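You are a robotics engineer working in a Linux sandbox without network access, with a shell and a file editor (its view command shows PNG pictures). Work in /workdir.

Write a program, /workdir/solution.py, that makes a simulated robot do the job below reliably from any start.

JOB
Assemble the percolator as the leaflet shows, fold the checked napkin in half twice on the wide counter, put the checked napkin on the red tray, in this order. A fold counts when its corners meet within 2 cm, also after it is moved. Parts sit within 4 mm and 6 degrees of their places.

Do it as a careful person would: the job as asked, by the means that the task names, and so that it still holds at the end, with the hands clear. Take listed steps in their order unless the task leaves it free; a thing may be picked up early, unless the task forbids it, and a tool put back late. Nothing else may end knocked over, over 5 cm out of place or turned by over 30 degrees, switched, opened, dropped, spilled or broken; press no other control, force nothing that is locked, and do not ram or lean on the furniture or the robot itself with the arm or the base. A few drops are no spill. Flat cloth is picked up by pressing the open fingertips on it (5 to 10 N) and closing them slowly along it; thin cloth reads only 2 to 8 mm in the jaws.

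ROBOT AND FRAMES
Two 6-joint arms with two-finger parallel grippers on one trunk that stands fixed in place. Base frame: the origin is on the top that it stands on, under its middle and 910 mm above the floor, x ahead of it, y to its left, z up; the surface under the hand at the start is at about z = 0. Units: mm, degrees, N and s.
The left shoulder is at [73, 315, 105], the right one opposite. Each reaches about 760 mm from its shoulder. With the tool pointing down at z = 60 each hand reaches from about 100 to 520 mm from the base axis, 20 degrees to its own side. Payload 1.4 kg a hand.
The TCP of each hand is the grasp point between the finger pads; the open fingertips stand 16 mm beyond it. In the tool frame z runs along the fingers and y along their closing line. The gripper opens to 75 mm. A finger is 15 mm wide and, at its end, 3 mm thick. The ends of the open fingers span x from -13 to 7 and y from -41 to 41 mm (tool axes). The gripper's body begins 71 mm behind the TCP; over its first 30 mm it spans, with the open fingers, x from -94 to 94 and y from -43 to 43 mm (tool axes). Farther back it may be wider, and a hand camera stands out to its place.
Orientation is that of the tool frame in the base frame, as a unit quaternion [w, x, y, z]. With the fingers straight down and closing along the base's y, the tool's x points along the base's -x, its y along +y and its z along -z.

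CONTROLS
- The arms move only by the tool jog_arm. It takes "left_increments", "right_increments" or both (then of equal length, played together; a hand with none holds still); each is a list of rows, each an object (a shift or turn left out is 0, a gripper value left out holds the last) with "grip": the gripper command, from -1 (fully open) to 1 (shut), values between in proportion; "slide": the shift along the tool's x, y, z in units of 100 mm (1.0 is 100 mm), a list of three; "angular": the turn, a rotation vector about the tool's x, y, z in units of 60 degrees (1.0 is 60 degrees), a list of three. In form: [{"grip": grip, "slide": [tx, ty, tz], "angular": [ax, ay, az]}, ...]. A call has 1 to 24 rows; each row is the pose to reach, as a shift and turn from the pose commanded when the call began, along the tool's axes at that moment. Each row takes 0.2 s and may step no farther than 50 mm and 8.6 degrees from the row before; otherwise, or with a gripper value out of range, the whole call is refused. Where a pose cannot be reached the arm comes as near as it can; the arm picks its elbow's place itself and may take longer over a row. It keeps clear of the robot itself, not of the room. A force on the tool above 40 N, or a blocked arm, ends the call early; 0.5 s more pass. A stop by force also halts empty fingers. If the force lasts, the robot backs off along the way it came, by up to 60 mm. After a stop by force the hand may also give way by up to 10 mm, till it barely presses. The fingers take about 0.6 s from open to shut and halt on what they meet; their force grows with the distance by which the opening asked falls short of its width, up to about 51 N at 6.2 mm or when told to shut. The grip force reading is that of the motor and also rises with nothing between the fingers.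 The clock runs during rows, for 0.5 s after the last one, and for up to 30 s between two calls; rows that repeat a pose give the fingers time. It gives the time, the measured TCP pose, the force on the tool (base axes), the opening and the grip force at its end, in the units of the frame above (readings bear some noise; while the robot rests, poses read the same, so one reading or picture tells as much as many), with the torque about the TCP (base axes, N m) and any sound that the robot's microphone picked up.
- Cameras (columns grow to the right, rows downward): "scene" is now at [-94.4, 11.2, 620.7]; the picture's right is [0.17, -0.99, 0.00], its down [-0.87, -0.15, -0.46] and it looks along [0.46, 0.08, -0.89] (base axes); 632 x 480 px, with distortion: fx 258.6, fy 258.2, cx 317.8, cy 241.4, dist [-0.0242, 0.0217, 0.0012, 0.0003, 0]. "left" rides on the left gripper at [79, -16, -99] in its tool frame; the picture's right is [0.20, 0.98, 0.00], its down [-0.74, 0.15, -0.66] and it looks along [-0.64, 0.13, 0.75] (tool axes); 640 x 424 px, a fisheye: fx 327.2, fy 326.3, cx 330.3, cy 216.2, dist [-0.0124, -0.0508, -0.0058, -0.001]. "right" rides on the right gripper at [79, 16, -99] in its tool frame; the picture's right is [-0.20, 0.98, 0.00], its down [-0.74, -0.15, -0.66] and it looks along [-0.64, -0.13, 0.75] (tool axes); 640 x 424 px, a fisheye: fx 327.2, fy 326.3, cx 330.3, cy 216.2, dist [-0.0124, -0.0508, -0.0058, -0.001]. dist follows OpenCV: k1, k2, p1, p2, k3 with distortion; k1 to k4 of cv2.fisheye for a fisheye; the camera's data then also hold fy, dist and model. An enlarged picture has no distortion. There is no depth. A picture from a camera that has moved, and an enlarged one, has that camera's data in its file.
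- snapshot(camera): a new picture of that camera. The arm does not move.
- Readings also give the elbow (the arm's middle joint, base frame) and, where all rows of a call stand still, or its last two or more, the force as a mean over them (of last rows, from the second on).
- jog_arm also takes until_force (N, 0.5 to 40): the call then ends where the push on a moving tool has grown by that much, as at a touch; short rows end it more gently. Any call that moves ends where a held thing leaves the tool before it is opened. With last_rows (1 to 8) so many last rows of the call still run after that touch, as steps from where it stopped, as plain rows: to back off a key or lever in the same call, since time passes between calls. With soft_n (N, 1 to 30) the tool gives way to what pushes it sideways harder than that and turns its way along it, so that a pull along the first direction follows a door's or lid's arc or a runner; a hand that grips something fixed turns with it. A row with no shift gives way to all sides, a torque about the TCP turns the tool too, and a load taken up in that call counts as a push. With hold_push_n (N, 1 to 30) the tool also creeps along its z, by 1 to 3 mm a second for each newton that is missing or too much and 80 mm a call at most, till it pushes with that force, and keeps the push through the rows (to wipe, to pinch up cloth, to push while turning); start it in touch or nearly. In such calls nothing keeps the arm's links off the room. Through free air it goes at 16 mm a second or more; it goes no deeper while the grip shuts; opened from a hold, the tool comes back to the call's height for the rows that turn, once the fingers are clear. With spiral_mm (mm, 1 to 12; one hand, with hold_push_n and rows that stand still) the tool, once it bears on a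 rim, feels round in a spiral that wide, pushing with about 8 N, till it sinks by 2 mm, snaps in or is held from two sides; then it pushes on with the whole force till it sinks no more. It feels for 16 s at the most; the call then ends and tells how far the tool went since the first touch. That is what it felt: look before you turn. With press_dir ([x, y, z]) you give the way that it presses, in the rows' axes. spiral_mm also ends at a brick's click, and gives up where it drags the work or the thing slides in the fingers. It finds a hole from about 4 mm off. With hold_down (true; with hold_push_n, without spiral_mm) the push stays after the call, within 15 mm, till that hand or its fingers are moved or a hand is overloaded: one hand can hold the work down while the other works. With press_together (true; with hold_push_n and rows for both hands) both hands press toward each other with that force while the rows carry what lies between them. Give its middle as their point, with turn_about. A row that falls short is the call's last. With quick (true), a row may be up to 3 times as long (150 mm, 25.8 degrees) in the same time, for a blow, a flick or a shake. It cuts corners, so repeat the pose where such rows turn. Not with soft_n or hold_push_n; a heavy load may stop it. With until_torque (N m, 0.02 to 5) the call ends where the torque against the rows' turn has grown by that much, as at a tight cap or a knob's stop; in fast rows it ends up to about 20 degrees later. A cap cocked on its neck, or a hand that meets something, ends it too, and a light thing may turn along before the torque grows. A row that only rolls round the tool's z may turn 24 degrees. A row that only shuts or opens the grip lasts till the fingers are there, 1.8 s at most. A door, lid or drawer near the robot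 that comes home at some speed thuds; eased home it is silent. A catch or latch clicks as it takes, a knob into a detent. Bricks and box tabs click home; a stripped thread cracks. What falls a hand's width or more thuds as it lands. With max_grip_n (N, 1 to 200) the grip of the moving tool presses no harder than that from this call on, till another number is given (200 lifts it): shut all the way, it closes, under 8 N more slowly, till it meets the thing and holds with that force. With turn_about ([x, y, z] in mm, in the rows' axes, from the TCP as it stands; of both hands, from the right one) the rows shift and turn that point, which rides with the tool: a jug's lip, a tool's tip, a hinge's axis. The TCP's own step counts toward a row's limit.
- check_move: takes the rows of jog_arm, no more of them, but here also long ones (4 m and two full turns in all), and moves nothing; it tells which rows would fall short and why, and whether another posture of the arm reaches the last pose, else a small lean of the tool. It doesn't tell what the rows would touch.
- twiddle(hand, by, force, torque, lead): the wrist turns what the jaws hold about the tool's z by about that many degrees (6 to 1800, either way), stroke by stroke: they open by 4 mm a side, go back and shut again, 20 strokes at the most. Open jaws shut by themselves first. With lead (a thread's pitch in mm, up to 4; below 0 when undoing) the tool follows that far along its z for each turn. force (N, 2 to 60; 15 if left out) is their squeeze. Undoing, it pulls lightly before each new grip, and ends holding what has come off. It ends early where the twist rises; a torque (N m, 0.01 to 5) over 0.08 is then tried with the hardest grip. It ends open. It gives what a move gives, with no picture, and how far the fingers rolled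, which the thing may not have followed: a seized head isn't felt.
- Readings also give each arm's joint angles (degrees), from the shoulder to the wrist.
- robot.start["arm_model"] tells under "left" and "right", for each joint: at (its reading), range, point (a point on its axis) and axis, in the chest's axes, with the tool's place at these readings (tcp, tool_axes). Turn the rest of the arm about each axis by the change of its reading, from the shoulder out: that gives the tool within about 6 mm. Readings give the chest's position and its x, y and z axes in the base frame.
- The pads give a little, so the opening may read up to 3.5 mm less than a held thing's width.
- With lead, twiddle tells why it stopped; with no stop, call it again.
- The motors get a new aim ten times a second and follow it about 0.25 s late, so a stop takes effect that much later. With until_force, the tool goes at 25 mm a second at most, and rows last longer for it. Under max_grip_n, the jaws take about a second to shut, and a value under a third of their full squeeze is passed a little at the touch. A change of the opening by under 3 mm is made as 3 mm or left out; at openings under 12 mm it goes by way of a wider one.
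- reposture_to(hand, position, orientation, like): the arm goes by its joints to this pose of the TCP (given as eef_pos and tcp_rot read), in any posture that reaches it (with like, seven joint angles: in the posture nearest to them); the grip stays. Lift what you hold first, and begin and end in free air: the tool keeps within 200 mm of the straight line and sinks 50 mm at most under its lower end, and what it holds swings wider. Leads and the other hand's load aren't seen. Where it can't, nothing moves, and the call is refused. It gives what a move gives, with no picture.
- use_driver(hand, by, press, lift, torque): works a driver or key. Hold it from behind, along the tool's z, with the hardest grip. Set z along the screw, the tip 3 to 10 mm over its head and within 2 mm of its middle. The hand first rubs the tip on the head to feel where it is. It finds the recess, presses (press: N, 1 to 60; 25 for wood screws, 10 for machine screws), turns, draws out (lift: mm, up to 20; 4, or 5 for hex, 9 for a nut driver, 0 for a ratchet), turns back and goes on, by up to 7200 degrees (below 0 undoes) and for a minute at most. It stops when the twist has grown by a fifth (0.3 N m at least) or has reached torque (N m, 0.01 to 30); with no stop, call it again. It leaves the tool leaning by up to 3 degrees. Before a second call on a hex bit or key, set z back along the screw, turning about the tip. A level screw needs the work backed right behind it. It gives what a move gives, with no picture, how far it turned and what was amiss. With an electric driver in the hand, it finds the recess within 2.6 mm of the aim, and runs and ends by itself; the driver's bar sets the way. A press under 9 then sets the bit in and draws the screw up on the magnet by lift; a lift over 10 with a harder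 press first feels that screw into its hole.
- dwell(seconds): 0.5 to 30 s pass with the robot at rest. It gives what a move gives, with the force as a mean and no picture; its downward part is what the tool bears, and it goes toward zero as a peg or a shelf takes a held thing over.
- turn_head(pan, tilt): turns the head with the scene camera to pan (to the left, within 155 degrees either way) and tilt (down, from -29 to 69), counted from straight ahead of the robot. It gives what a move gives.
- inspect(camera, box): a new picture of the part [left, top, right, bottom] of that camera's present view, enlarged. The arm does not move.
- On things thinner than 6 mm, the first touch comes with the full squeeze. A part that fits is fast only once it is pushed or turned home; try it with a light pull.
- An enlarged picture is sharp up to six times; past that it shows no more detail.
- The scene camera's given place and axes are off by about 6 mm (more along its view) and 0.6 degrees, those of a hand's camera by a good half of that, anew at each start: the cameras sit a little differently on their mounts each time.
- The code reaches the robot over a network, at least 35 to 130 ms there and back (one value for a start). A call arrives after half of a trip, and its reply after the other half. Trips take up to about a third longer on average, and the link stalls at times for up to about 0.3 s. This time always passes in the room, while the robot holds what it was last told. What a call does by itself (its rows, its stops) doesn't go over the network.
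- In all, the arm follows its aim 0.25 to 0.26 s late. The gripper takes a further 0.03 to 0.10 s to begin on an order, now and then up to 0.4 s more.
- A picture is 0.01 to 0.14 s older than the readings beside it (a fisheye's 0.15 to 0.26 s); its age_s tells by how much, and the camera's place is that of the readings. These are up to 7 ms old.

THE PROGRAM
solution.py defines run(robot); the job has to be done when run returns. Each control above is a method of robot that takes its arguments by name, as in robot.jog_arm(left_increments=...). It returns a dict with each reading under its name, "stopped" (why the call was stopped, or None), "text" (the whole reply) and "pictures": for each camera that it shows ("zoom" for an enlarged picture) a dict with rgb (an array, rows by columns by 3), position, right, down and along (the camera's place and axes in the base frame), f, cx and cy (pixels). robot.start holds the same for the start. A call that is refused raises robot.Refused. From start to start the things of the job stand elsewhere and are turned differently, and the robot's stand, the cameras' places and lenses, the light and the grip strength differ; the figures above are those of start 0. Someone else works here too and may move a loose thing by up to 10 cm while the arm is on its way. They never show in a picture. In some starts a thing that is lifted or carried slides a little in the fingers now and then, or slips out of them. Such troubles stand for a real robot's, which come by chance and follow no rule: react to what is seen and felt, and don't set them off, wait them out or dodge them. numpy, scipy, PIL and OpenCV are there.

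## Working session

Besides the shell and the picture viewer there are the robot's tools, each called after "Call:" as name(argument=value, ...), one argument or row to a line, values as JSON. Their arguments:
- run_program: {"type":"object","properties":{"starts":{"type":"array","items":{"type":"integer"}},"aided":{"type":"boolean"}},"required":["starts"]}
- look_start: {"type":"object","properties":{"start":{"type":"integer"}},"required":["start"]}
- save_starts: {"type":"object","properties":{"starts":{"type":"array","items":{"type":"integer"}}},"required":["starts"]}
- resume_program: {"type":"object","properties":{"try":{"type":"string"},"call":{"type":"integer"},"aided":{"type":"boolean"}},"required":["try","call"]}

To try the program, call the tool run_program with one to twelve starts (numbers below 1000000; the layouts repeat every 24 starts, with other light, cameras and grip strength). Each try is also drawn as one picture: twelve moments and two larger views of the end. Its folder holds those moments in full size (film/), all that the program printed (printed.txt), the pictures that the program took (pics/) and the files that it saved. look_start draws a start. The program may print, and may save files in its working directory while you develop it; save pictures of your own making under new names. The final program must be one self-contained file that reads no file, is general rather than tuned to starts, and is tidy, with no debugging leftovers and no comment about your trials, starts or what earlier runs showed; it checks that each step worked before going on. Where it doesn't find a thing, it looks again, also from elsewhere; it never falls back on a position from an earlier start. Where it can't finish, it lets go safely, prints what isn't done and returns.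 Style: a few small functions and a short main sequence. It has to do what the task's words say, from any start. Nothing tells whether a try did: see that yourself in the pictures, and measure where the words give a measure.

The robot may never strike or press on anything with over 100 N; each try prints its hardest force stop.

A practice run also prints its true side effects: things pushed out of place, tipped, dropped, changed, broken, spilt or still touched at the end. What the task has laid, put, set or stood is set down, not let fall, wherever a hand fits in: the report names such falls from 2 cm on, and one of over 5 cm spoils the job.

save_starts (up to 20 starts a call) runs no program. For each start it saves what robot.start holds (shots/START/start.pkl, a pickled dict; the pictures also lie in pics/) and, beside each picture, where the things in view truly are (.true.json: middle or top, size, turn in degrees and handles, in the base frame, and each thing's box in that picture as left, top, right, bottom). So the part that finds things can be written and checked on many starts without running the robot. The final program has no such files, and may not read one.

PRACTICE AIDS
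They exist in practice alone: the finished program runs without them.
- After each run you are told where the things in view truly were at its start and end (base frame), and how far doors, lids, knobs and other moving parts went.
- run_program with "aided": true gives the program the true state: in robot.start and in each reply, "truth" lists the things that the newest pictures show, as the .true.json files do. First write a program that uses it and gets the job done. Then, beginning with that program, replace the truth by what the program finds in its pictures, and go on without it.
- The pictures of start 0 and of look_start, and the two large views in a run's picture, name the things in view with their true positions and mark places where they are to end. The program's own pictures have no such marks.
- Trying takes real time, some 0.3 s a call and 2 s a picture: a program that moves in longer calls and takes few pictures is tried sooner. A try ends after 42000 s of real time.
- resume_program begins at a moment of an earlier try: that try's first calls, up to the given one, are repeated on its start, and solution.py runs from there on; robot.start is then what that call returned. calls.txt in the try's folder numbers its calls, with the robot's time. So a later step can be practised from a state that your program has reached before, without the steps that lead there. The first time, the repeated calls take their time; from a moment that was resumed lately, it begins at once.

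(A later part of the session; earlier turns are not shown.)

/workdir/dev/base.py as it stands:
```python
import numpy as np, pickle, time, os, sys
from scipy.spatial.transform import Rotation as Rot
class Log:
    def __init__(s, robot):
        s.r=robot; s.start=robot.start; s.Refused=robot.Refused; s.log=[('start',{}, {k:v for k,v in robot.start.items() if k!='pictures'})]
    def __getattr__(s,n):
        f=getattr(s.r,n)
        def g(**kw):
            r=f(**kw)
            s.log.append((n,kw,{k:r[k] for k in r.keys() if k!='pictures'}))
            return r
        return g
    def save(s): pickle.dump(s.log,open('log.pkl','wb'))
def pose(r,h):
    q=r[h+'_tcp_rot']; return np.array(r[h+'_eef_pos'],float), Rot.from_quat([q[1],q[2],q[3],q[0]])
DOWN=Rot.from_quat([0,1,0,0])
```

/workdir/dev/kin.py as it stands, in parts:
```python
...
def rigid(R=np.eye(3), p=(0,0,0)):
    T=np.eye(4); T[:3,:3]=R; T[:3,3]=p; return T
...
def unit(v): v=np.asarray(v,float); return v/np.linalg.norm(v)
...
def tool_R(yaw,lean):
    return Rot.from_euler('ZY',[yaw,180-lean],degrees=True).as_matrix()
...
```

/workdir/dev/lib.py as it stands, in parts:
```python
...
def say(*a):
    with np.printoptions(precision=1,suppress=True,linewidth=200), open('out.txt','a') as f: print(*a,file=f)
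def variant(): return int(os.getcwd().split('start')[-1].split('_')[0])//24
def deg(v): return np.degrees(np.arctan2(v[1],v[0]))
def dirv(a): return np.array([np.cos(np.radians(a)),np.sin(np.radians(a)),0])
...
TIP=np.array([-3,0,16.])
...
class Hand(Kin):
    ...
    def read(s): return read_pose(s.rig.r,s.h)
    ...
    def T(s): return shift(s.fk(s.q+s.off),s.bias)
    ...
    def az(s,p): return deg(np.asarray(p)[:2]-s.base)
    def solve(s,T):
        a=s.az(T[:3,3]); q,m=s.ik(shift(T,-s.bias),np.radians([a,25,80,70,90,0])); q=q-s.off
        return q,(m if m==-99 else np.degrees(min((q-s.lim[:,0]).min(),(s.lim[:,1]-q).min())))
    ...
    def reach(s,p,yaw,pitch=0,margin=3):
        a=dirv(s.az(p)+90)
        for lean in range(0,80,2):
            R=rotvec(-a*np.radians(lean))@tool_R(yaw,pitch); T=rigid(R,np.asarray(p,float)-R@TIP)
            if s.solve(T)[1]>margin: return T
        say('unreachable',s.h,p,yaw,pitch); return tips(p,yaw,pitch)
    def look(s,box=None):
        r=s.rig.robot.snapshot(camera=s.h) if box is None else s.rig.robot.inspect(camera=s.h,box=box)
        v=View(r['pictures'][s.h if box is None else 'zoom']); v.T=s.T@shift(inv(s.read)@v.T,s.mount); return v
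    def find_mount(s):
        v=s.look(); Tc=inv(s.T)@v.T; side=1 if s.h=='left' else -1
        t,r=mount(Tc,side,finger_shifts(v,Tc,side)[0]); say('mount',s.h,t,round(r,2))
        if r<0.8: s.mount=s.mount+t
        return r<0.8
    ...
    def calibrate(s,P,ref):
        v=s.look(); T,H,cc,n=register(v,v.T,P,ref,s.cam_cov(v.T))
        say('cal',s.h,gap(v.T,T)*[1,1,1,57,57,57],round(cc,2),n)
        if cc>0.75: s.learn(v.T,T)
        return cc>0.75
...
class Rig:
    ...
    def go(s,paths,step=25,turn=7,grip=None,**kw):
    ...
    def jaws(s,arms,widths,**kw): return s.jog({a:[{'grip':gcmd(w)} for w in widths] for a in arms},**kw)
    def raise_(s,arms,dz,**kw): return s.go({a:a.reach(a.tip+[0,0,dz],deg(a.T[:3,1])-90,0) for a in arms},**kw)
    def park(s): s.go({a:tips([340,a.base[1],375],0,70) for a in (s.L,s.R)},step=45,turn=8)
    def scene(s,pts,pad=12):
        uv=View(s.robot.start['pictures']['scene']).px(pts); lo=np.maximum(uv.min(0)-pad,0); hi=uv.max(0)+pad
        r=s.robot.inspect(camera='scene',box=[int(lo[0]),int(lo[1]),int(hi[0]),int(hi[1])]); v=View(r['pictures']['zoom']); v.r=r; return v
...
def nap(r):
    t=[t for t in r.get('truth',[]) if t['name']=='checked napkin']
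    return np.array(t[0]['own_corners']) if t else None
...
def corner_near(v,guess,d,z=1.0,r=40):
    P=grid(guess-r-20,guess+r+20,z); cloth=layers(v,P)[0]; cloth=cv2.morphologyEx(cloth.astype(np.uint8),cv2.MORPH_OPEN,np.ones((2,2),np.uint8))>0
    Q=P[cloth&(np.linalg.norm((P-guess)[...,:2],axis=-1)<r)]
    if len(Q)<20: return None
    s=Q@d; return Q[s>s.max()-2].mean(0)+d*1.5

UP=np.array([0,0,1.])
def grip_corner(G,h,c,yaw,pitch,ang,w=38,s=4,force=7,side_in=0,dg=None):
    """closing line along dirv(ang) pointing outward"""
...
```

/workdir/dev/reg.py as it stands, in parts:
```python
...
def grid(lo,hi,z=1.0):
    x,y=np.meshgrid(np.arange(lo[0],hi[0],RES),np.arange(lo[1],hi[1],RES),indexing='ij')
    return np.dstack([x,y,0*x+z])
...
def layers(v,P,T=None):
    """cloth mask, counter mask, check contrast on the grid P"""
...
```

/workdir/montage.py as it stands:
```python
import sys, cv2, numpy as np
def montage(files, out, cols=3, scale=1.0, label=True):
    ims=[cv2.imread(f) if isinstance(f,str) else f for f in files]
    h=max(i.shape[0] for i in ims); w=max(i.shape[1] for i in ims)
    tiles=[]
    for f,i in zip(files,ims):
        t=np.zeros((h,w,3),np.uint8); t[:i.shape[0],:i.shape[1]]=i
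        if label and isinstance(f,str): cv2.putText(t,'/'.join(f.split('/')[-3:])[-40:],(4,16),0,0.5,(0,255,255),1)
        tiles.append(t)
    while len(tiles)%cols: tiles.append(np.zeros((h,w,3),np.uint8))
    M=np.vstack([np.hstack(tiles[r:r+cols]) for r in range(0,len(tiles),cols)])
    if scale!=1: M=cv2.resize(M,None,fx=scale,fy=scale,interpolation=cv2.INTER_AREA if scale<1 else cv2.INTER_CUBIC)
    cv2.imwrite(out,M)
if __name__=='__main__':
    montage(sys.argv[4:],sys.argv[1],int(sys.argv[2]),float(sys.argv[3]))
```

Call:
run_program(
  starts=[4],
  aided=true,
)

```text
start 4: the program ran to its end; ended at 70 s after 48 calls; force stops 0; side effects: none; picture: runs/017_start4/film.png
truly, at the start (base frame, mm): percolator middle [410.0, 139.0, 58.0], turned -155.0 degrees; pump stem middle [406.0, 322.0, 56.0], turned -88.0 degrees; coil spring middle [348.0, 385.0, 12.0], turned -88.0 degrees; coffee strainer middle [408.0, 449.0, 22.0], turned -88.0 degrees; spreader disc middle [276.0, 445.0, 10.0], turned -88.0 degrees; percolator lid middle [288.0, 321.0, 24.0], turned -88.0 degrees; checked napkin middle [375.0, -202.0, 0.0], its own corners [[186.0, -38.0, 1.0], [214.0, -380.0, 1.0], [555.0, -359.0, 1.0], [527.0, -17.0, 1.0]], 100% lying open; wide counter top [400.0, 20.0, 0.0], turned -90.0 degrees; red tray top [344.0, 381.0, 4.0], turned -88.0 degrees; red tray middle [344.0, 381.0, 6.0], turned -88.0 degrees; microwave door middle [481.0, -543.0, 144.0], turned to 0.0 degrees (shut 0.0, open 100.0); orange t-shirt middle [195.0, 744.0, 2.0], its own corners (two of the hem, then the upper outer ends) [[362.0, 975.0, 2.0], [29.0, 975.0, 2.0], [-57.0, 629.0, 3.0], [447.0, 629.0, 3.0]], the middle of its top edge [195.0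, 541.0, 2.0], 100% lying open; microwave time dial middle [236.0, -518.0, 149.0], turned to 0.0 degrees (shut 0.0, open 330.0); microwave stop button middle [258.0, -527.0, 47.0], slid to -0.0 (shut 0.0, open 2.0); microwave start button middle [214.0, -527.0, 47.0], slid to -0.0 (shut 0.0, open 2.0); microwave turntable middle [472.0, -713.0, 49.0], turned to 0.0 degrees (shut 0.0, open 90.0)
truly, at the end (base frame, mm): percolator middle [410.0, 139.0, 58.0], turned -155.0 degrees; pump stem middle [406.0, 322.0, 56.0], turned -88.0 degrees; coil spring middle [348.0, 385.0, 12.0], turned -88.0 degrees; coffee strainer middle [408.0, 449.0, 22.0], turned -88.0 degrees; spreader disc middle [276.0, 445.0, 10.0], turned -88.0 degrees; percolator lid middle [288.0, 321.0, 24.0], turned -88.0 degrees; checked napkin middle [239.0, -119.0, 12.0], its own corners [[150.0, -40.0, 16.0], [223.0, -65.0, 1.0], [410.0, -179.0, 1.0], [176.0, -23.0, 12.0]], 36% lying open; wide counter top [400.0, 20.0, 0.0], turned -90.0 degrees; red tray top [344.0, 381.0, 4.0], turned -88.0 degrees; microwave time dial middle [236.0, -518.0, 149.0], turned to 0.0 degrees (shut 0.0, open 330.0); microwave door middle [481.0, -543.0, 144.0], turned to 0.0 degrees (shut 0.0, open 100.0); red tray middle [344.0, 381.0, 6.0], turned -88.0 degrees; microwave stop button middle [258.0, -527.0, 47.0], slid to -0.0 (shut 0.0, open 2.0); microwave start button middle [214.0, -527.0, 47.0], slid to -0.0 (shut 0.0, open 2.0)
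truly, parts that move: microwave door turns from 0 (shut) to 100 (open) degrees: 0 at the start, 0 to 0 on the way, 0 at the end; microwave time dial turns from 0 (shut) to 330 (open) degrees: 0 at the start, 0 to 0 on the way, 0 at the end; microwave stop button slides from 0 (shut) to 2 (open) mm: -0 at the start, -0 to -0 on the way, -0 at the end; microwave start button slides from 0 (shut) to 2 (open) mm: -0 at the start, -0 to -0 on the way, -0 at the end; microwave turntable turns from 0 (shut) to 90 (open) degrees: 0 at the start, 0 to 0 on the way, 0 at the end; back bar stool seat turns from -90 (shut) to 90 (open) degrees: 0 at the start, 0 to 0 on the way, 0 at the end; toaster cancel button slides from 0 (shut) to 2 (open) mm: -0 at the start, -0 to -0 on the way, -0 at the end; toaster browning dial turns from 0 (shut) to 250 (open) degrees: 100 at the start, 100 to 100 on the way, 100 at the end
```

```bash
cd /workdir; d=$(ls -d runs/* | tail -1); cat $d/out.txt; python3 montage.py pics/m.png 4 0.62 $(ls $d/pics/*.png | tail -12)
```

```text
start [[186, -38, 1], [214, -380, 1], [555, -359, 1], [527, -17, 1]] 75.0 75.0
mount left [-0.5 -1.9 -4.8] 0.06
cal left [ 9.9 -2.8  2.3 -0.1  1.6  6.9] 0.93 22712
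mount right [-1.7  3.7  0.5] 0.06
cal right [ 0.6  8.8 -7.7  2.9 -5.5  3. ] 0.99 14534
cal left [ 2.2  0.2  0.7 -0.3  0.1  0.1] 0.98 12333
cal right [ 2.1 -2.2 -1.3 -0.2  0.2 -0.1] 0.99 9713
corner left [186. -38.   1.] [195.5 -29.7   1. ]
pinch left 1.6 err [ 2.5 -3.5  0.5] slid [ 2.8 -7.6 -0.2] from corner [ 16.3 -22.1  -0.7]
corner right [527. -17.   1.] [534.    7.1   1. ]
STOP None ['right hand out of reach, approached as far as the arm can: row 2 (row 2: the arm would meet the other arm; sho']
STOP None ['right hand out of reach, approached as far as the arm can: row 1 (row 1: the arm would meet the other arm; sho']
STOP None ['right hand out of reach, approached as far as the arm can: row 1 (row 1: the arm would meet the other arm; sho']
pinch right 1.9 err [  2.4 -10.3  11.1] slid [ 3.2  3.7 -1.6] from corner [ -3.3 -21.8   8.4]
span 316.1659869235936
STOP None ['left hand out of reach, approached as far as the arm can: row 2 (row 2: the arm would meet the other arm; shor']
STOP None ['left hand out of reach, approached as far as the arm can: row 1 (row 1: the arm would meet the other arm; shor']
up [[201, -57, 13], [204, -367, 1], [546, -350, 1], [515, -11, 1]] 1.6 0.0
STOP None ['left hand out of reach, approached as far as the arm can: row 12 (row 12: the arm would meet the other arm; sh']
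apex [[201, -114, 261], [215, -60, 1], [411, -178, 1], [158, -30, 1]] 1.4 0.0
near [[134, -86, 52], [217, -63, 1], [410, -179, 1], [161, -32, 12]] 1.4 0.0
down [[157, -53, 19], [222, -65, 2], [410, -179, 1], [177, -21, 4]] 1.4 0.0
[172.6 -44.    7.8] [ 442.3 -207.6    8.3]
fold1 [[150, -40, 16], [223, -65, 1], [410, -179, 1], [176, -23, 12]] 29.4 30.1
```

View /workdir/pics/m.png

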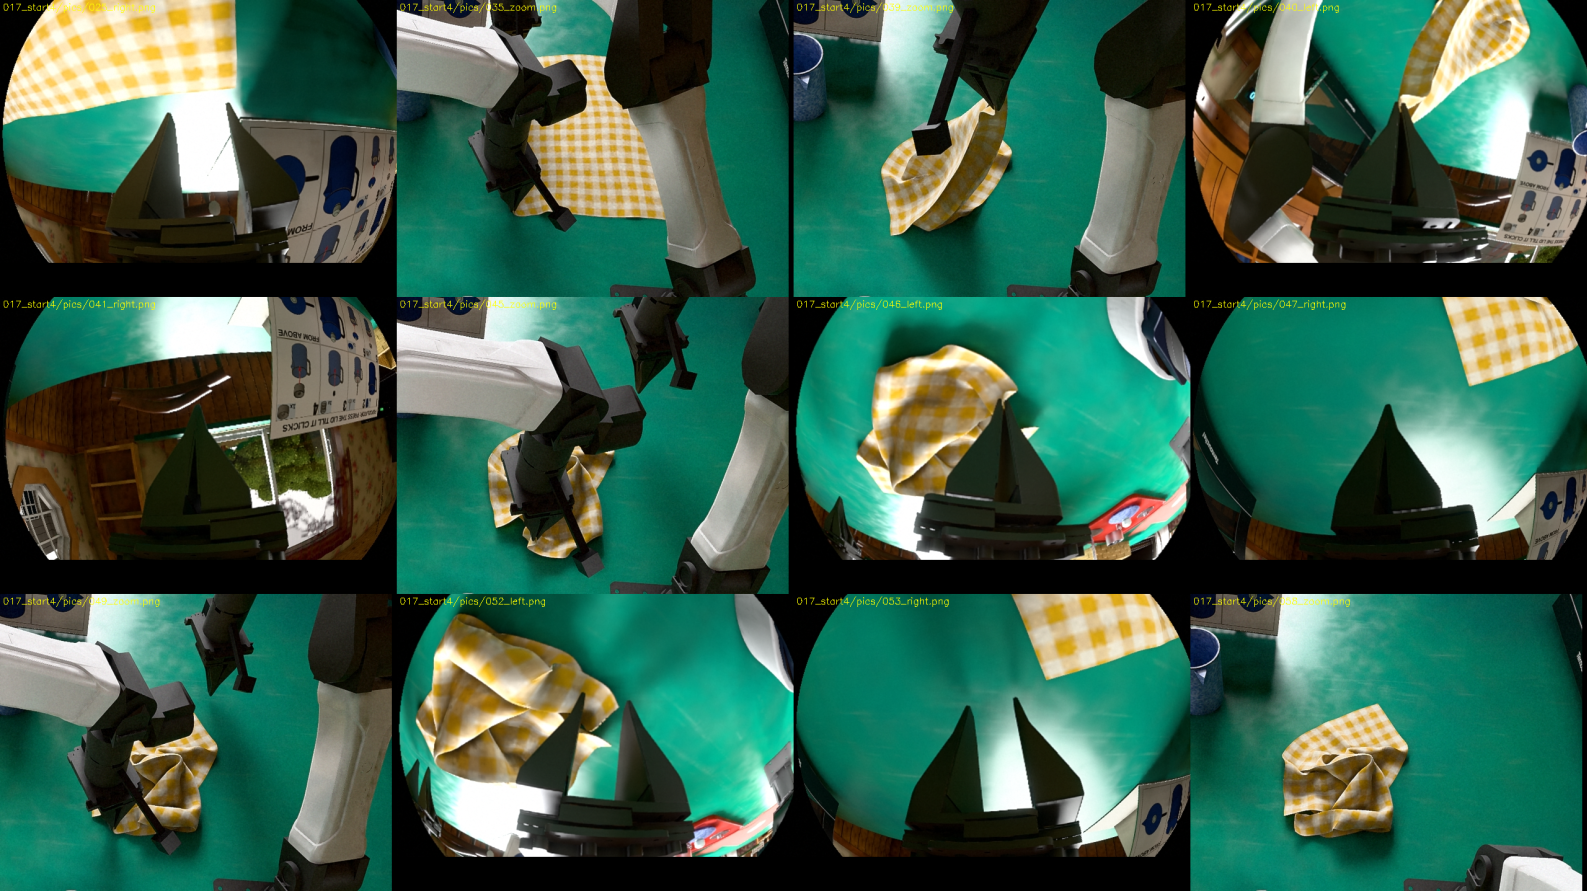

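```bash
cd /workdir
python3 - <<'E'
s=open('/workdir/dev/lib.py').read()
s=s.replace("    def look(s,box=None):","""    def lean(s,p,roll,least=0,margin=3):
        for lean in range(int(least),90,2):
            R=Rot.from_euler('ZYZ',[s.az(p),180-lean,-roll],degrees=True).as_matrix(); T=rigid(R,np.asarray(p,float)-R@TIP)
            if s.solve(T)[1]>margin: return T
        say('unreachable',s.h,p,roll); return s.T
    @property
    def roll(s):
        R=tool_R(s.az(s.tip),0).T@s.T[:3,:3]; return -np.degrees(np.arctan2(R[1,0]-R[0,1],R[0,0]+R[1,1]))
    def look(s,box=None):""")
open('/workdir/dev/lib.py','w').write(s)
E
cat > solution.py <<'E'
import sys,pickle; sys.path.insert(0,'/workdir/dev')
from base import Log
from lib import *
def run(robot):
    robot=Log(robot); G=Rig(robot); L,R=G.L,G.R; C=nap(robot.start); V=variant()
    box=np.array([[130,40,0],[130,-450,0],[560,-450,0],[560,40,0]])
    def shot(tag):
        v=G.scene(box); C=nap(v.r); say(tag,None if C is None else C.astype(int).tolist(),L.width,R.width); return v,C
    def clear(): G.go({h:h.lean(h.tip+UP*70,h.roll,10) for h in (L,R)}); G.go({L:L.lean([260,80,300],0),R:R.lean([330,-300,300],0)},step=40); G.park()
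    G.raise_([L],80); G.park()
    P=grid((80,-460),(640,80)); z,C=shot('start'); ref=layers(z,P); a=deg(C[3]-C[0]+C[2]-C[1]); u=dirv(a)
    off=np.mean([corner_near(z,C[i],unit(C[i]-C.mean(0)))-C[i] for i in range(4)],0)*[1,1,0]; say('map offset',off)
    G.go({L:L.reach([260,60,300],-40,30)},step=40)
    G.go({L:L.reach(C[0]+[30,-40,110],0),R:R.reach(C[1]+[90,60,110],-20)},step=40)
    for h in (L,R): h.find_mount(); h.calibrate(P,ref)
    G.go({L:L.reach(C[0]+[15,-15,50],30),R:R.reach(C[1]+[20,20,50],a-45)})
    for h in (L,R): h.calibrate(P,ref)
    pickle.dump((robot.start['arm_model'],[(h.off,h.cov,h.bias,h.mount) for h in (L,R)],off),open('/workdir/dev/cal.pkl','wb'))
    grip_corner(G,L,C[0]+off,30,0,120,side_in=dirv(30)*4,dg=dirv(a+135))
    grip_corner(G,R,C[1]+off,a-45,0,a-135)
    S={h:h.tip for h in (L,R)}; span=np.linalg.norm(S[L]-S[R])-3; roll={h:h.roll for h in (L,R)}; say('span',span,roll.values())
    def carry(way,**kw): G.go({h:[h.lean(p[h],roll[h]*max(0.4,1-p[h][2]/300)) for p in way] for h in (L,R)},**kw)
    E={L:np.array([225,-60,0.]),R:np.array([225,-60-span,0])}; t=np.array([1,0,0.])
    def at(s,z): return {h:E[h]+t*s+UP*z for h in (L,R)}
    mix=lambda f:{h:S[h]*(1-f)+at(40,0)[h]*f+UP*355*f for h in (L,R)}
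    carry([mix(f) for f in np.linspace(0,1,8)[1:]]+[at(-15,355)],step=15); shot('up')
    carry([at(s,z) for s,z in ((5,320),(40,285),(90,240),(140,195),(175,165))],step=12); v,C=shot('apex'); L.look(); R.look()
    B={L:C[3]*[1,1,0]+off,R:C[2]*[1,1,0]+off}; e=unit(B[R]-B[L]); t=np.array([-e[1],e[0],0]); mid=(B[L]+B[R])/2; E={L:mid-e*span/2+t*8,R:mid+e*span/2+t*8}
    carry([at(s,z) for s,z in ((130,130),(80,85),(40,45))],step=12); shot('near'); L.look(); R.look()
    carry([at(0,8)],step=8); shot('down'); say(L.tip-off,R.tip-off)
    G.jaws([L,R],[14,22,30]); L.look(); R.look(); clear(); shot('fold1')
    robot.save()
E
```

```text
(no output)
```

Call:
run_program(
  starts=[4],
  aided=true,
)

```text
start 4: the program ran to its end; ended at 59 s after 44 calls; force stops 0; side effects: none; picture: runs/018_start4/film.png
truly, at the start (base frame, mm): percolator middle [410.0, 139.0, 58.0], turned -155.0 degrees; pump stem middle [406.0, 322.0, 56.0], turned -88.0 degrees; coil spring middle [348.0, 385.0, 12.0], turned -88.0 degrees; coffee strainer middle [408.0, 449.0, 22.0], turned -88.0 degrees; spreader disc middle [276.0, 445.0, 10.0], turned -88.0 degrees; percolator lid middle [288.0, 321.0, 24.0], turned -88.0 degrees; checked napkin middle [375.0, -202.0, 0.0], its own corners [[186.0, -38.0, 1.0], [214.0, -380.0, 1.0], [555.0, -359.0, 1.0], [527.0, -17.0, 1.0]], 100% lying open; wide counter top [400.0, 20.0, 0.0], turned -90.0 degrees; red tray top [344.0, 381.0, 4.0], turned -88.0 degrees; red tray middle [344.0, 381.0, 6.0], turned -88.0 degrees; microwave door middle [481.0, -543.0, 144.0], turned to 0.0 degrees (shut 0.0, open 100.0); orange t-shirt middle [195.0, 744.0, 2.0], its own corners (two of the hem, then the upper outer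 ends) [[362.0, 975.0, 2.0], [29.0, 975.0, 2.0], [-57.0, 629.0, 3.0], [447.0, 629.0, 3.0]], the middle of its top edge [195.0, 541.0, 2.0], 100% lying open; microwave time dial middle [236.0, -518.0, 149.0], turned to 0.0 degrees (shut 0.0, open 330.0); microwave stop button middle [258.0, -527.0, 47.0], slid to -0.0 (shut 0.0, open 2.0); microwave start button middle [214.0, -527.0, 47.0], slid to -0.0 (shut 0.0, open 2.0); microwave turntable middle [472.0, -713.0, 49.0], turned to 0.0 degrees (shut 0.0, open 90.0)
truly, at the end (base frame, mm): percolator middle [410.0, 139.0, 58.0], turned -155.0 degrees; pump stem middle [406.0, 322.0, 56.0], turned -88.0 degrees; coil spring middle [348.0, 385.0, 12.0], turned -88.0 degrees; coffee strainer middle [408.0, 449.0, 22.0], turned -88.0 degrees; spreader disc middle [276.0, 445.0, 10.0], turned -88.0 degrees; percolator lid middle [288.0, 321.0, 24.0], turned -88.0 degrees; checked napkin middle [346.0, -236.0, 2.0], its own corners [[244.0, -91.0, 19.0], [291.0, -396.0, 2.0], [294.0, -415.0, 1.0], [247.0, -76.0, 1.0]], 51% lying open; wide counter top [400.0, 20.0, 0.0], turned -90.0 degrees; red tray top [344.0, 381.0, 4.0], turned -88.0 degrees; microwave time dial middle [236.0, -518.0, 149.0], turned to 0.0 degrees (shut 0.0, open 330.0); microwave door middle [481.0, -543.0, 144.0], turned to 0.0 degrees (shut 0.0, open 100.0); red tray middle [344.0, 381.0, 6.0], turned -88.0 degrees; microwave stop button middle [258.0, -527.0, 47.0], slid to -0.0 (shut 0.0, open 2.0); microwave start button middle [214.0, -527.0, 47.0], slid to -0.0 (shut 0.0, open 2.0); glass dish middle [425.0, -728.0, 296.0], turned 180.0 degrees
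truly, parts that move: microwave door turns from 0 (shut) to 100 (open) degrees: 0 at the start, 0 to 0 on the way, 0 at the end; microwave time dial turns from 0 (shut) to 330 (open) degrees: 0 at the start, 0 to 0 on the way, 0 at the end; microwave stop button slides from 0 (shut) to 2 (open) mm: -0 at the start, -0 to -0 on the way, -0 at the end; microwave start button slides from 0 (shut) to 2 (open) mm: -0 at the start, -0 to -0 on the way, -0 at the end; microwave turntable turns from 0 (shut) to 90 (open) degrees: 0 at the start, 0 to 0 on the way, 0 at the end; toaster cancel button slides from 0 (shut) to 2 (open) mm: -0 at the start, -0 to -0 on the way, -0 at the end; toaster browning dial turns from 0 (shut) to 250 (open) degrees: 100 at the start, 100 to 100 on the way, 100 at the end; toaster lever slides from 0 (shut) to 76 (open) mm: -0 at the start, -0 to -0 on the way, -0 at the end
```

```bash
cd /workdir; d=$(ls -d runs/* | tail -1); cat $d/out.txt; tail -3 $d/calls.txt | cut -c1-100; python3 montage.py pics/m.png 4 0.62 $(ls $d/pics/*.png | tail -11)
```

```text
start [[186, -38, 1], [214, -380, 1], [555, -359, 1], [527, -17, 1]] 75.0 75.0
map offset [ 7.1 12.1  0. ]
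mount left [-0.1 -2.  -5.3] 0.06
cal left [10.6 -2.6  1.6 -0.1  1.6  6.9] 0.91 22584
mount right [-1.5  4.  -0.7] 0.33
cal right [ -6.1   1.7 -11.5  -0.3  -6.8   3.3] 0.99 21246
cal left [ 1.6  0.3  1.1 -0.2  0.1  0.1] 0.98 12969
cal right [-2.1 -2.7  2.5  0.3 -0.1  0.1] 0.99 14383
corner left [193.1 -25.9   1. ] [197.5 -28.9   1. ]
pinch left 1.6 err [ 2.8 -1.6  0.7] slid [ 2.7 -7.8 -0.5] from corner [ 16.5 -20.4  -0.9]
corner right [ 221.1 -367.9    1. ] [ 216.8 -358.3    1. ]
pinch right 1.8 err [-0.2  0.8 -0.4] slid [1.4 2.1 0.1] from corner [11.1 14.1 -1.3]
span 292.2327358703681 dict_values([np.float64(95.903527983755), np.float64(-27.091262480150117)])
up [[194, -63, 336], [211, -368, 352], [180, -429, 96], [195, -97, 45]] 1.6 1.8
apex [[374, -70, 175], [391, -367, 158], [301, -413, 1], [245, -75, 1]] 1.6 1.8
near [[289, -89, 50], [342, -378, 32], [300, -414, 1], [246, -75, 1]] 1.6 1.8
down [[251, -100, 18], [301, -386, 1], [293, -415, 1], [247, -76, 1]] 1.6 1.8
[ 258.9 -101.3   10.2] [ 304.9 -386.1    7.5]
fold1 [[244, -91, 19], [291, -396, 2], [294, -415, 1], [247, -76, 1]] 29.4 29.8
42 56.4 s jog_arm
43 58.6 s jog_arm
44 58.7 s inspect
```

View /workdir/pics/m.png

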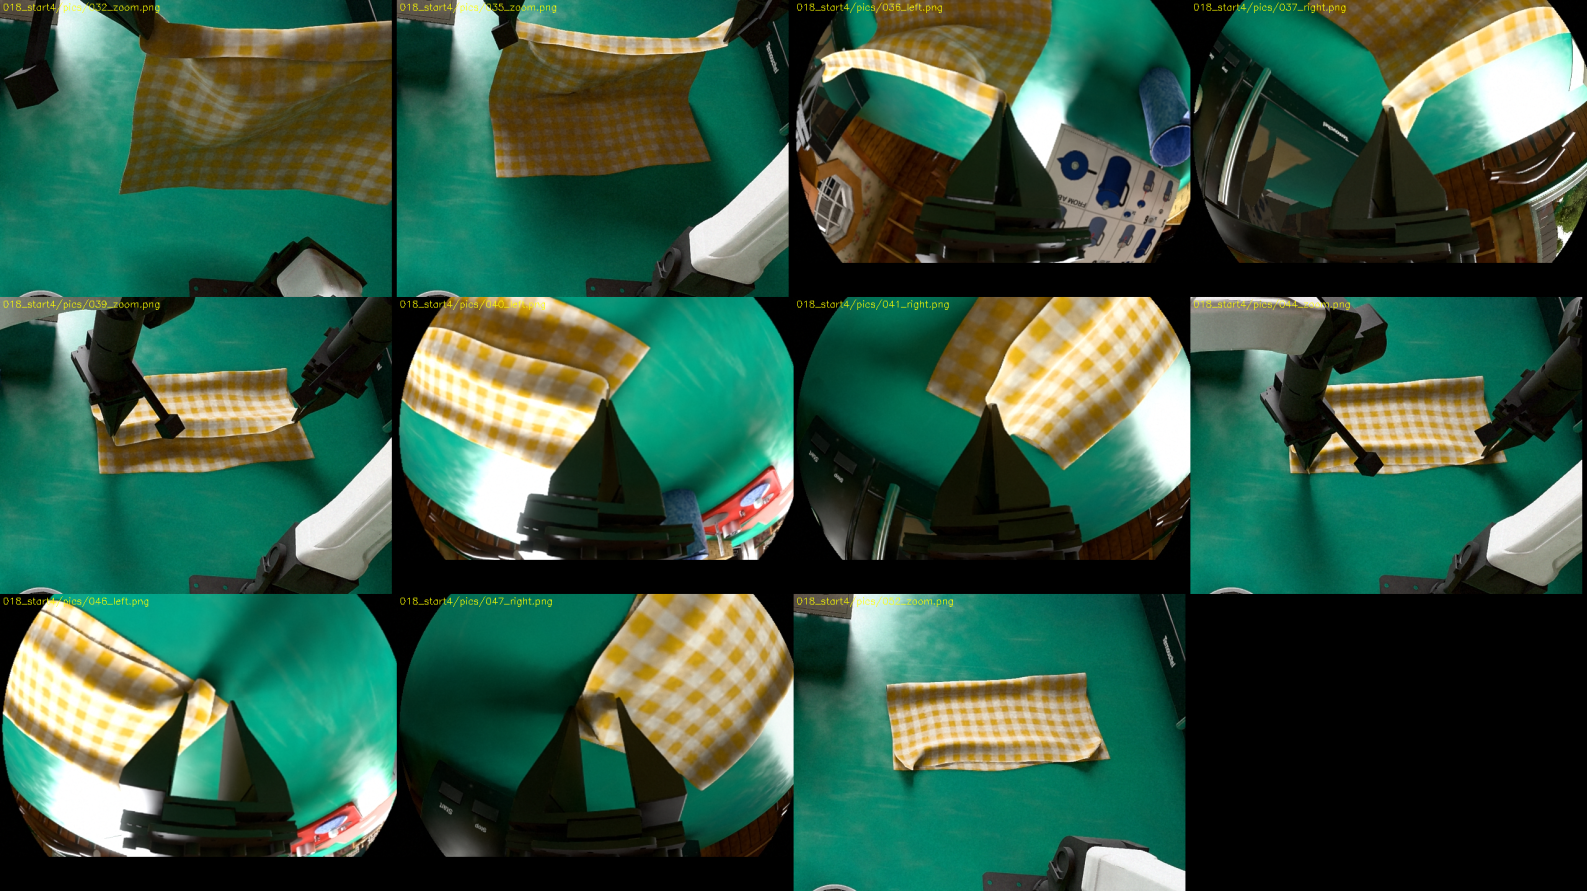

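```bash
cd /workdir && wc -l dev/*.py solution.py && cat dev/lib.py
```

```text
   16 dev/base.py
    7 dev/calls.py
   80 dev/cam.py
   27 dev/dims.py
   36 dev/fing.py
   78 dev/kin.py
  130 dev/lib.py
   10 dev/ov.py
   11 dev/play.py
   45 dev/pnp.py
   19 dev/pnp2.py
   37 dev/reg.py
   67 dev/rig.py
   15 dev/t1.py
   17 dev/t2.py
   16 dev/t3.py
   32 solution.py
  643 total
import os
from reg import *
from fing import finger_shifts,mount
def say(*a):
    with np.printoptions(precision=1,suppress=True,linewidth=200), open('out.txt','a') as f: print(*a,file=f)
def variant(): return int(os.getcwd().split('start')[-1].split('_')[0])//24
def deg(v): return np.degrees(np.arctan2(v[1],v[0]))
def dirv(a): return np.array([np.cos(np.radians(a)),np.sin(np.radians(a)),0])
def gap(A,B): return np.r_[B[:3,3]-A[:3,3],turn_of(B[:3,:3]@A[:3,:3].T)]
def nudge(T,d): return rigid(rotvec(d[3:])@T[:3,:3],T[:3,3]+d[:3])
def shift(T,d): return rigid(T[:3,:3],T[:3,3]+d)
TIP=np.array([-3,0,16.])
def tips(p,yaw,pitch=0,tilt=0):
    R=tool_R(yaw,pitch)@rotvec([np.radians(tilt),0,0]); return rigid(R,np.asarray(p,float)-R@TIP)
class Hand(Kin):
    def __init__(s,rig,h):
        Kin.__init__(s,rig.robot.start,h); s.rig=rig; s.h=h; s.off=np.zeros(6); s.cov=np.diag(np.radians([1.5,2,2,4,3,4])**2); s.bias=np.zeros(3); s.mount=np.zeros(3)
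    @property
    def read(s): return read_pose(s.rig.r,s.h)
    @property
    def q(s): return s.ik(s.read,np.radians(s.rig.r[s.h+'_joint angles'])[J])[0]
    @property
    def T(s): return shift(s.fk(s.q+s.off),s.bias)
    @property
    def tip(s): T=s.T; return T[:3,3]+T[:3,:3]@TIP
    @property
    def width(s): return s.rig.r[s.h+'_width']
    def az(s,p): return deg(np.asarray(p)[:2]-s.base)
    def solve(s,T):
        a=s.az(T[:3,3]); q,m=s.ik(shift(T,-s.bias),np.radians([a,25,80,70,90,0])); q=q-s.off
        return q,(m if m==-99 else np.degrees(min((q-s.lim[:,0]).min(),(s.lim[:,1]-q).min())))
    def aim(s,T): return s.fk(s.solve(T)[0])
    def reach(s,p,yaw,pitch=0,margin=3):
        a=dirv(s.az(p)+90)
        for lean in range(0,80,2):
            R=rotvec(-a*np.radians(lean))@tool_R(yaw,pitch); T=rigid(R,np.asarray(p,float)-R@TIP)
            if s.solve(T)[1]>margin: return T
        say('unreachable',s.h,p,yaw,pitch); return tips(p,yaw,pitch)
    def lean(s,p,roll,least=0,margin=3):
        for lean in range(int(least),90,2):
            R=Rot.from_euler('ZYZ',[s.az(p),180-lean,-roll],degrees=True).as_matrix(); T=rigid(R,np.asarray(p,float)-R@TIP)
            if s.solve(T)[1]>margin: return T
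        say('unreachable',s.h,p,roll); return s.T
    @property
    def roll(s):
        R=tool_R(s.az(s.tip),0).T@s.T[:3,:3]; return -np.degrees(np.arctan2(R[1,0]-R[0,1],R[0,0]+R[1,1]))
    def look(s,box=None):
        r=s.rig.robot.snapshot(camera=s.h) if box is None else s.rig.robot.inspect(camera=s.h,box=box)
        v=View(r['pictures'][s.h if box is None else 'zoom']); v.T=s.T@shift(inv(s.read)@v.T,s.mount); return v
    def find_mount(s):
        v=s.look(); Tc=inv(s.T)@v.T; side=1 if s.h=='left' else -1
        t,r=mount(Tc,side,finger_shifts(v,Tc,side)[0]); say('mount',s.h,t,round(r,2))
        if r<0.8: s.mount=s.mount+t
        return r<0.8
    def cam_jac(s,C):
        F,Jm,_=s.fk(s.q+s.off,True); Jm[:3]+=np.cross(Jm[3:].T,C[:3,3]-F[:3,3]).T; return Jm
    def cam_cov(s,C):
        Jm=s.cam_jac(C); return Jm@s.cov@Jm.T+NOISE
    def learn(s,C,C1):
        want=C1@inv(C)@s.T; Jm=s.cam_jac(C); K=s.cov@Jm.T@np.linalg.inv(s.cam_cov(C))
        e=gap(C,C1); e[:3]+=s.bias
        s.off=s.off+K@e; s.cov=s.cov-K@Jm@s.cov+np.eye(6)*np.radians(0.15)**2
        s.bias=want[:3,3]-s.fk(s.q+s.off)[:3,3]
    def calibrate(s,P,ref):
        v=s.look(); T,H,cc,n=register(v,v.T,P,ref,s.cam_cov(v.T))
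        say('cal',s.h,gap(v.T,T)*[1,1,1,57,57,57],round(cc,2),n)
        if cc>0.75: s.learn(v.T,T)
        return cc>0.75
NOISE=np.diag([3,3,3,.005,.005,.005])**2
class Rig:
    def __init__(s,robot):
        s.robot=robot; s.r=robot.start; s.L=Hand(s,'left'); s.R=Hand(s,'right')
    def jog(s,rows,**kw):
        s.r=s.robot.jog_arm(**{a.h+'_increments':r for a,r in rows.items()},**kw)
        notes=[l[:110] for l in s.r['text'].split('\n') if 'reach' in l or 'leant' in l]
        if s.r['stopped'] or notes: say('STOP',s.r['stopped'],notes)
        return s.r
    def go(s,paths,step=25,turn=7,grip=None,**kw):
        paths={a:[a.aim(T) for T in (p if isinstance(p,list) else [p])] for a,p in paths.items()}
        A={a:a.read for a in paths}; B=dict(A); rows=[]
        for i in range(len(next(iter(paths.values())))):
            D={a:gap(A[a],paths[a][i]) for a in paths}
            n=int(max(max(np.linalg.norm(d[:3])/step,np.degrees(np.linalg.norm(d[3:]))/turn) for d in D.values()))+1
            rows+=[{a:nudge(A[a],D[a]*(j+1)/n) for a in paths} for j in range(n)]; A=rows[-1]
        for i in range(0,len(rows),24):
            out={a:[] for a in paths}
            for row in rows[i:i+24]:
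                for a in paths:
                    E=inv(B[a])@row[a]; d={'slide':(E[:3,3]/100).tolist(),'angular':(np.degrees(turn_of(E[:3,:3]))/60).tolist()}
                    if grip is not None: d['grip']=gcmd(grip)
                    out[a].append(d)
            B=row
            if s.jog(out,**kw)['stopped']: break
        return s.r
    def settle(s,goal,tol=1.5,n=2,**kw):
        s.go(goal,**kw)
        for i in range(n):
            far={a:T for a,T in goal.items() if np.linalg.norm(gap(a.T,T)*[1,1,1,100,100,100])>tol}
            if far: s.go(far)
    def jaws(s,arms,widths,**kw): return s.jog({a:[{'grip':gcmd(w)} for w in widths] for a in arms},**kw)
    def raise_(s,arms,dz,**kw): return s.go({a:a.reach(a.tip+[0,0,dz],deg(a.T[:3,1])-90,0) for a in arms},**kw)
    def park(s): s.go({a:tips([340,a.base[1],375],0,70) for a in (s.L,s.R)},step=45,turn=8)
    def scene(s,pts,pad=12):
        uv=View(s.robot.start['pictures']['scene']).px(pts); lo=np.maximum(uv.min(0)-pad,0); hi=uv.max(0)+pad
        r=s.robot.inspect(camera='scene',box=[int(lo[0]),int(lo[1]),int(hi[0]),int(hi[1])]); v=View(r['pictures']['zoom']); v.r=r; return v
def gcmd(w): return float(1-2*w/75)
def nap(r):
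    t=[t for t in r.get('truth',[]) if t['name']=='checked napkin']
    return np.array(t[0]['own_corners']) if t else None
def pinch(G,arms,w,force=7,step=4):
    G.jaws(arms,[w]*6,hold_push_n=force); t0=[a.tip for a in arms]
    G.jaws(arms,list(np.arange(w-step,12,-step))+[0,0,0],hold_push_n=force)
    say('pinch',[a.width for a in arms],*t0,'moved',*[a.tip-t for a,t in zip(arms,t0)])
def corner_near(v,guess,d,z=1.0,r=40):
    P=grid(guess-r-20,guess+r+20,z); cloth=layers(v,P)[0]; cloth=cv2.morphologyEx(cloth.astype(np.uint8),cv2.MORPH_OPEN,np.ones((2,2),np.uint8))>0
    Q=P[cloth&(np.linalg.norm((P-guess)[...,:2],axis=-1)<r)]
    if len(Q)<20: return None
    s=Q@d; return Q[s>s.max()-2].mean(0)+d*1.5

UP=np.array([0,0,1.])
def grip_corner(G,h,c,yaw,pitch,ang,w=38,s=4,force=7,side_in=0,dg=None):
    """closing line along dirv(ang) pointing outward"""
    d=dirv(ang); dg=d if dg is None else dg
    def spot(): return c*[1,1,0]+d*(s-w/2)+side_in
    G.go({h:tips(spot()+UP*35,yaw,pitch)},grip=w)
    k=corner_near(h.look(),c,dg); say('corner',h.h,c,k); c=c if k is None else k
    G.settle({h:tips(spot()+UP*9,yaw,pitch)}); down=(h.T[:3,:3].T@-UP).tolist()
    G.jaws([h],[w]*6,hold_push_n=force,press_dir=down); t0=h.tip
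    G.jaws([h],list(np.arange(w-4,12,-4))+[0,0,0],hold_push_n=force,press_dir=down)
    say('pinch',h.h,h.width,'err',t0-spot(),'slid',h.tip-t0,'from corner',h.tip-c); return c
```

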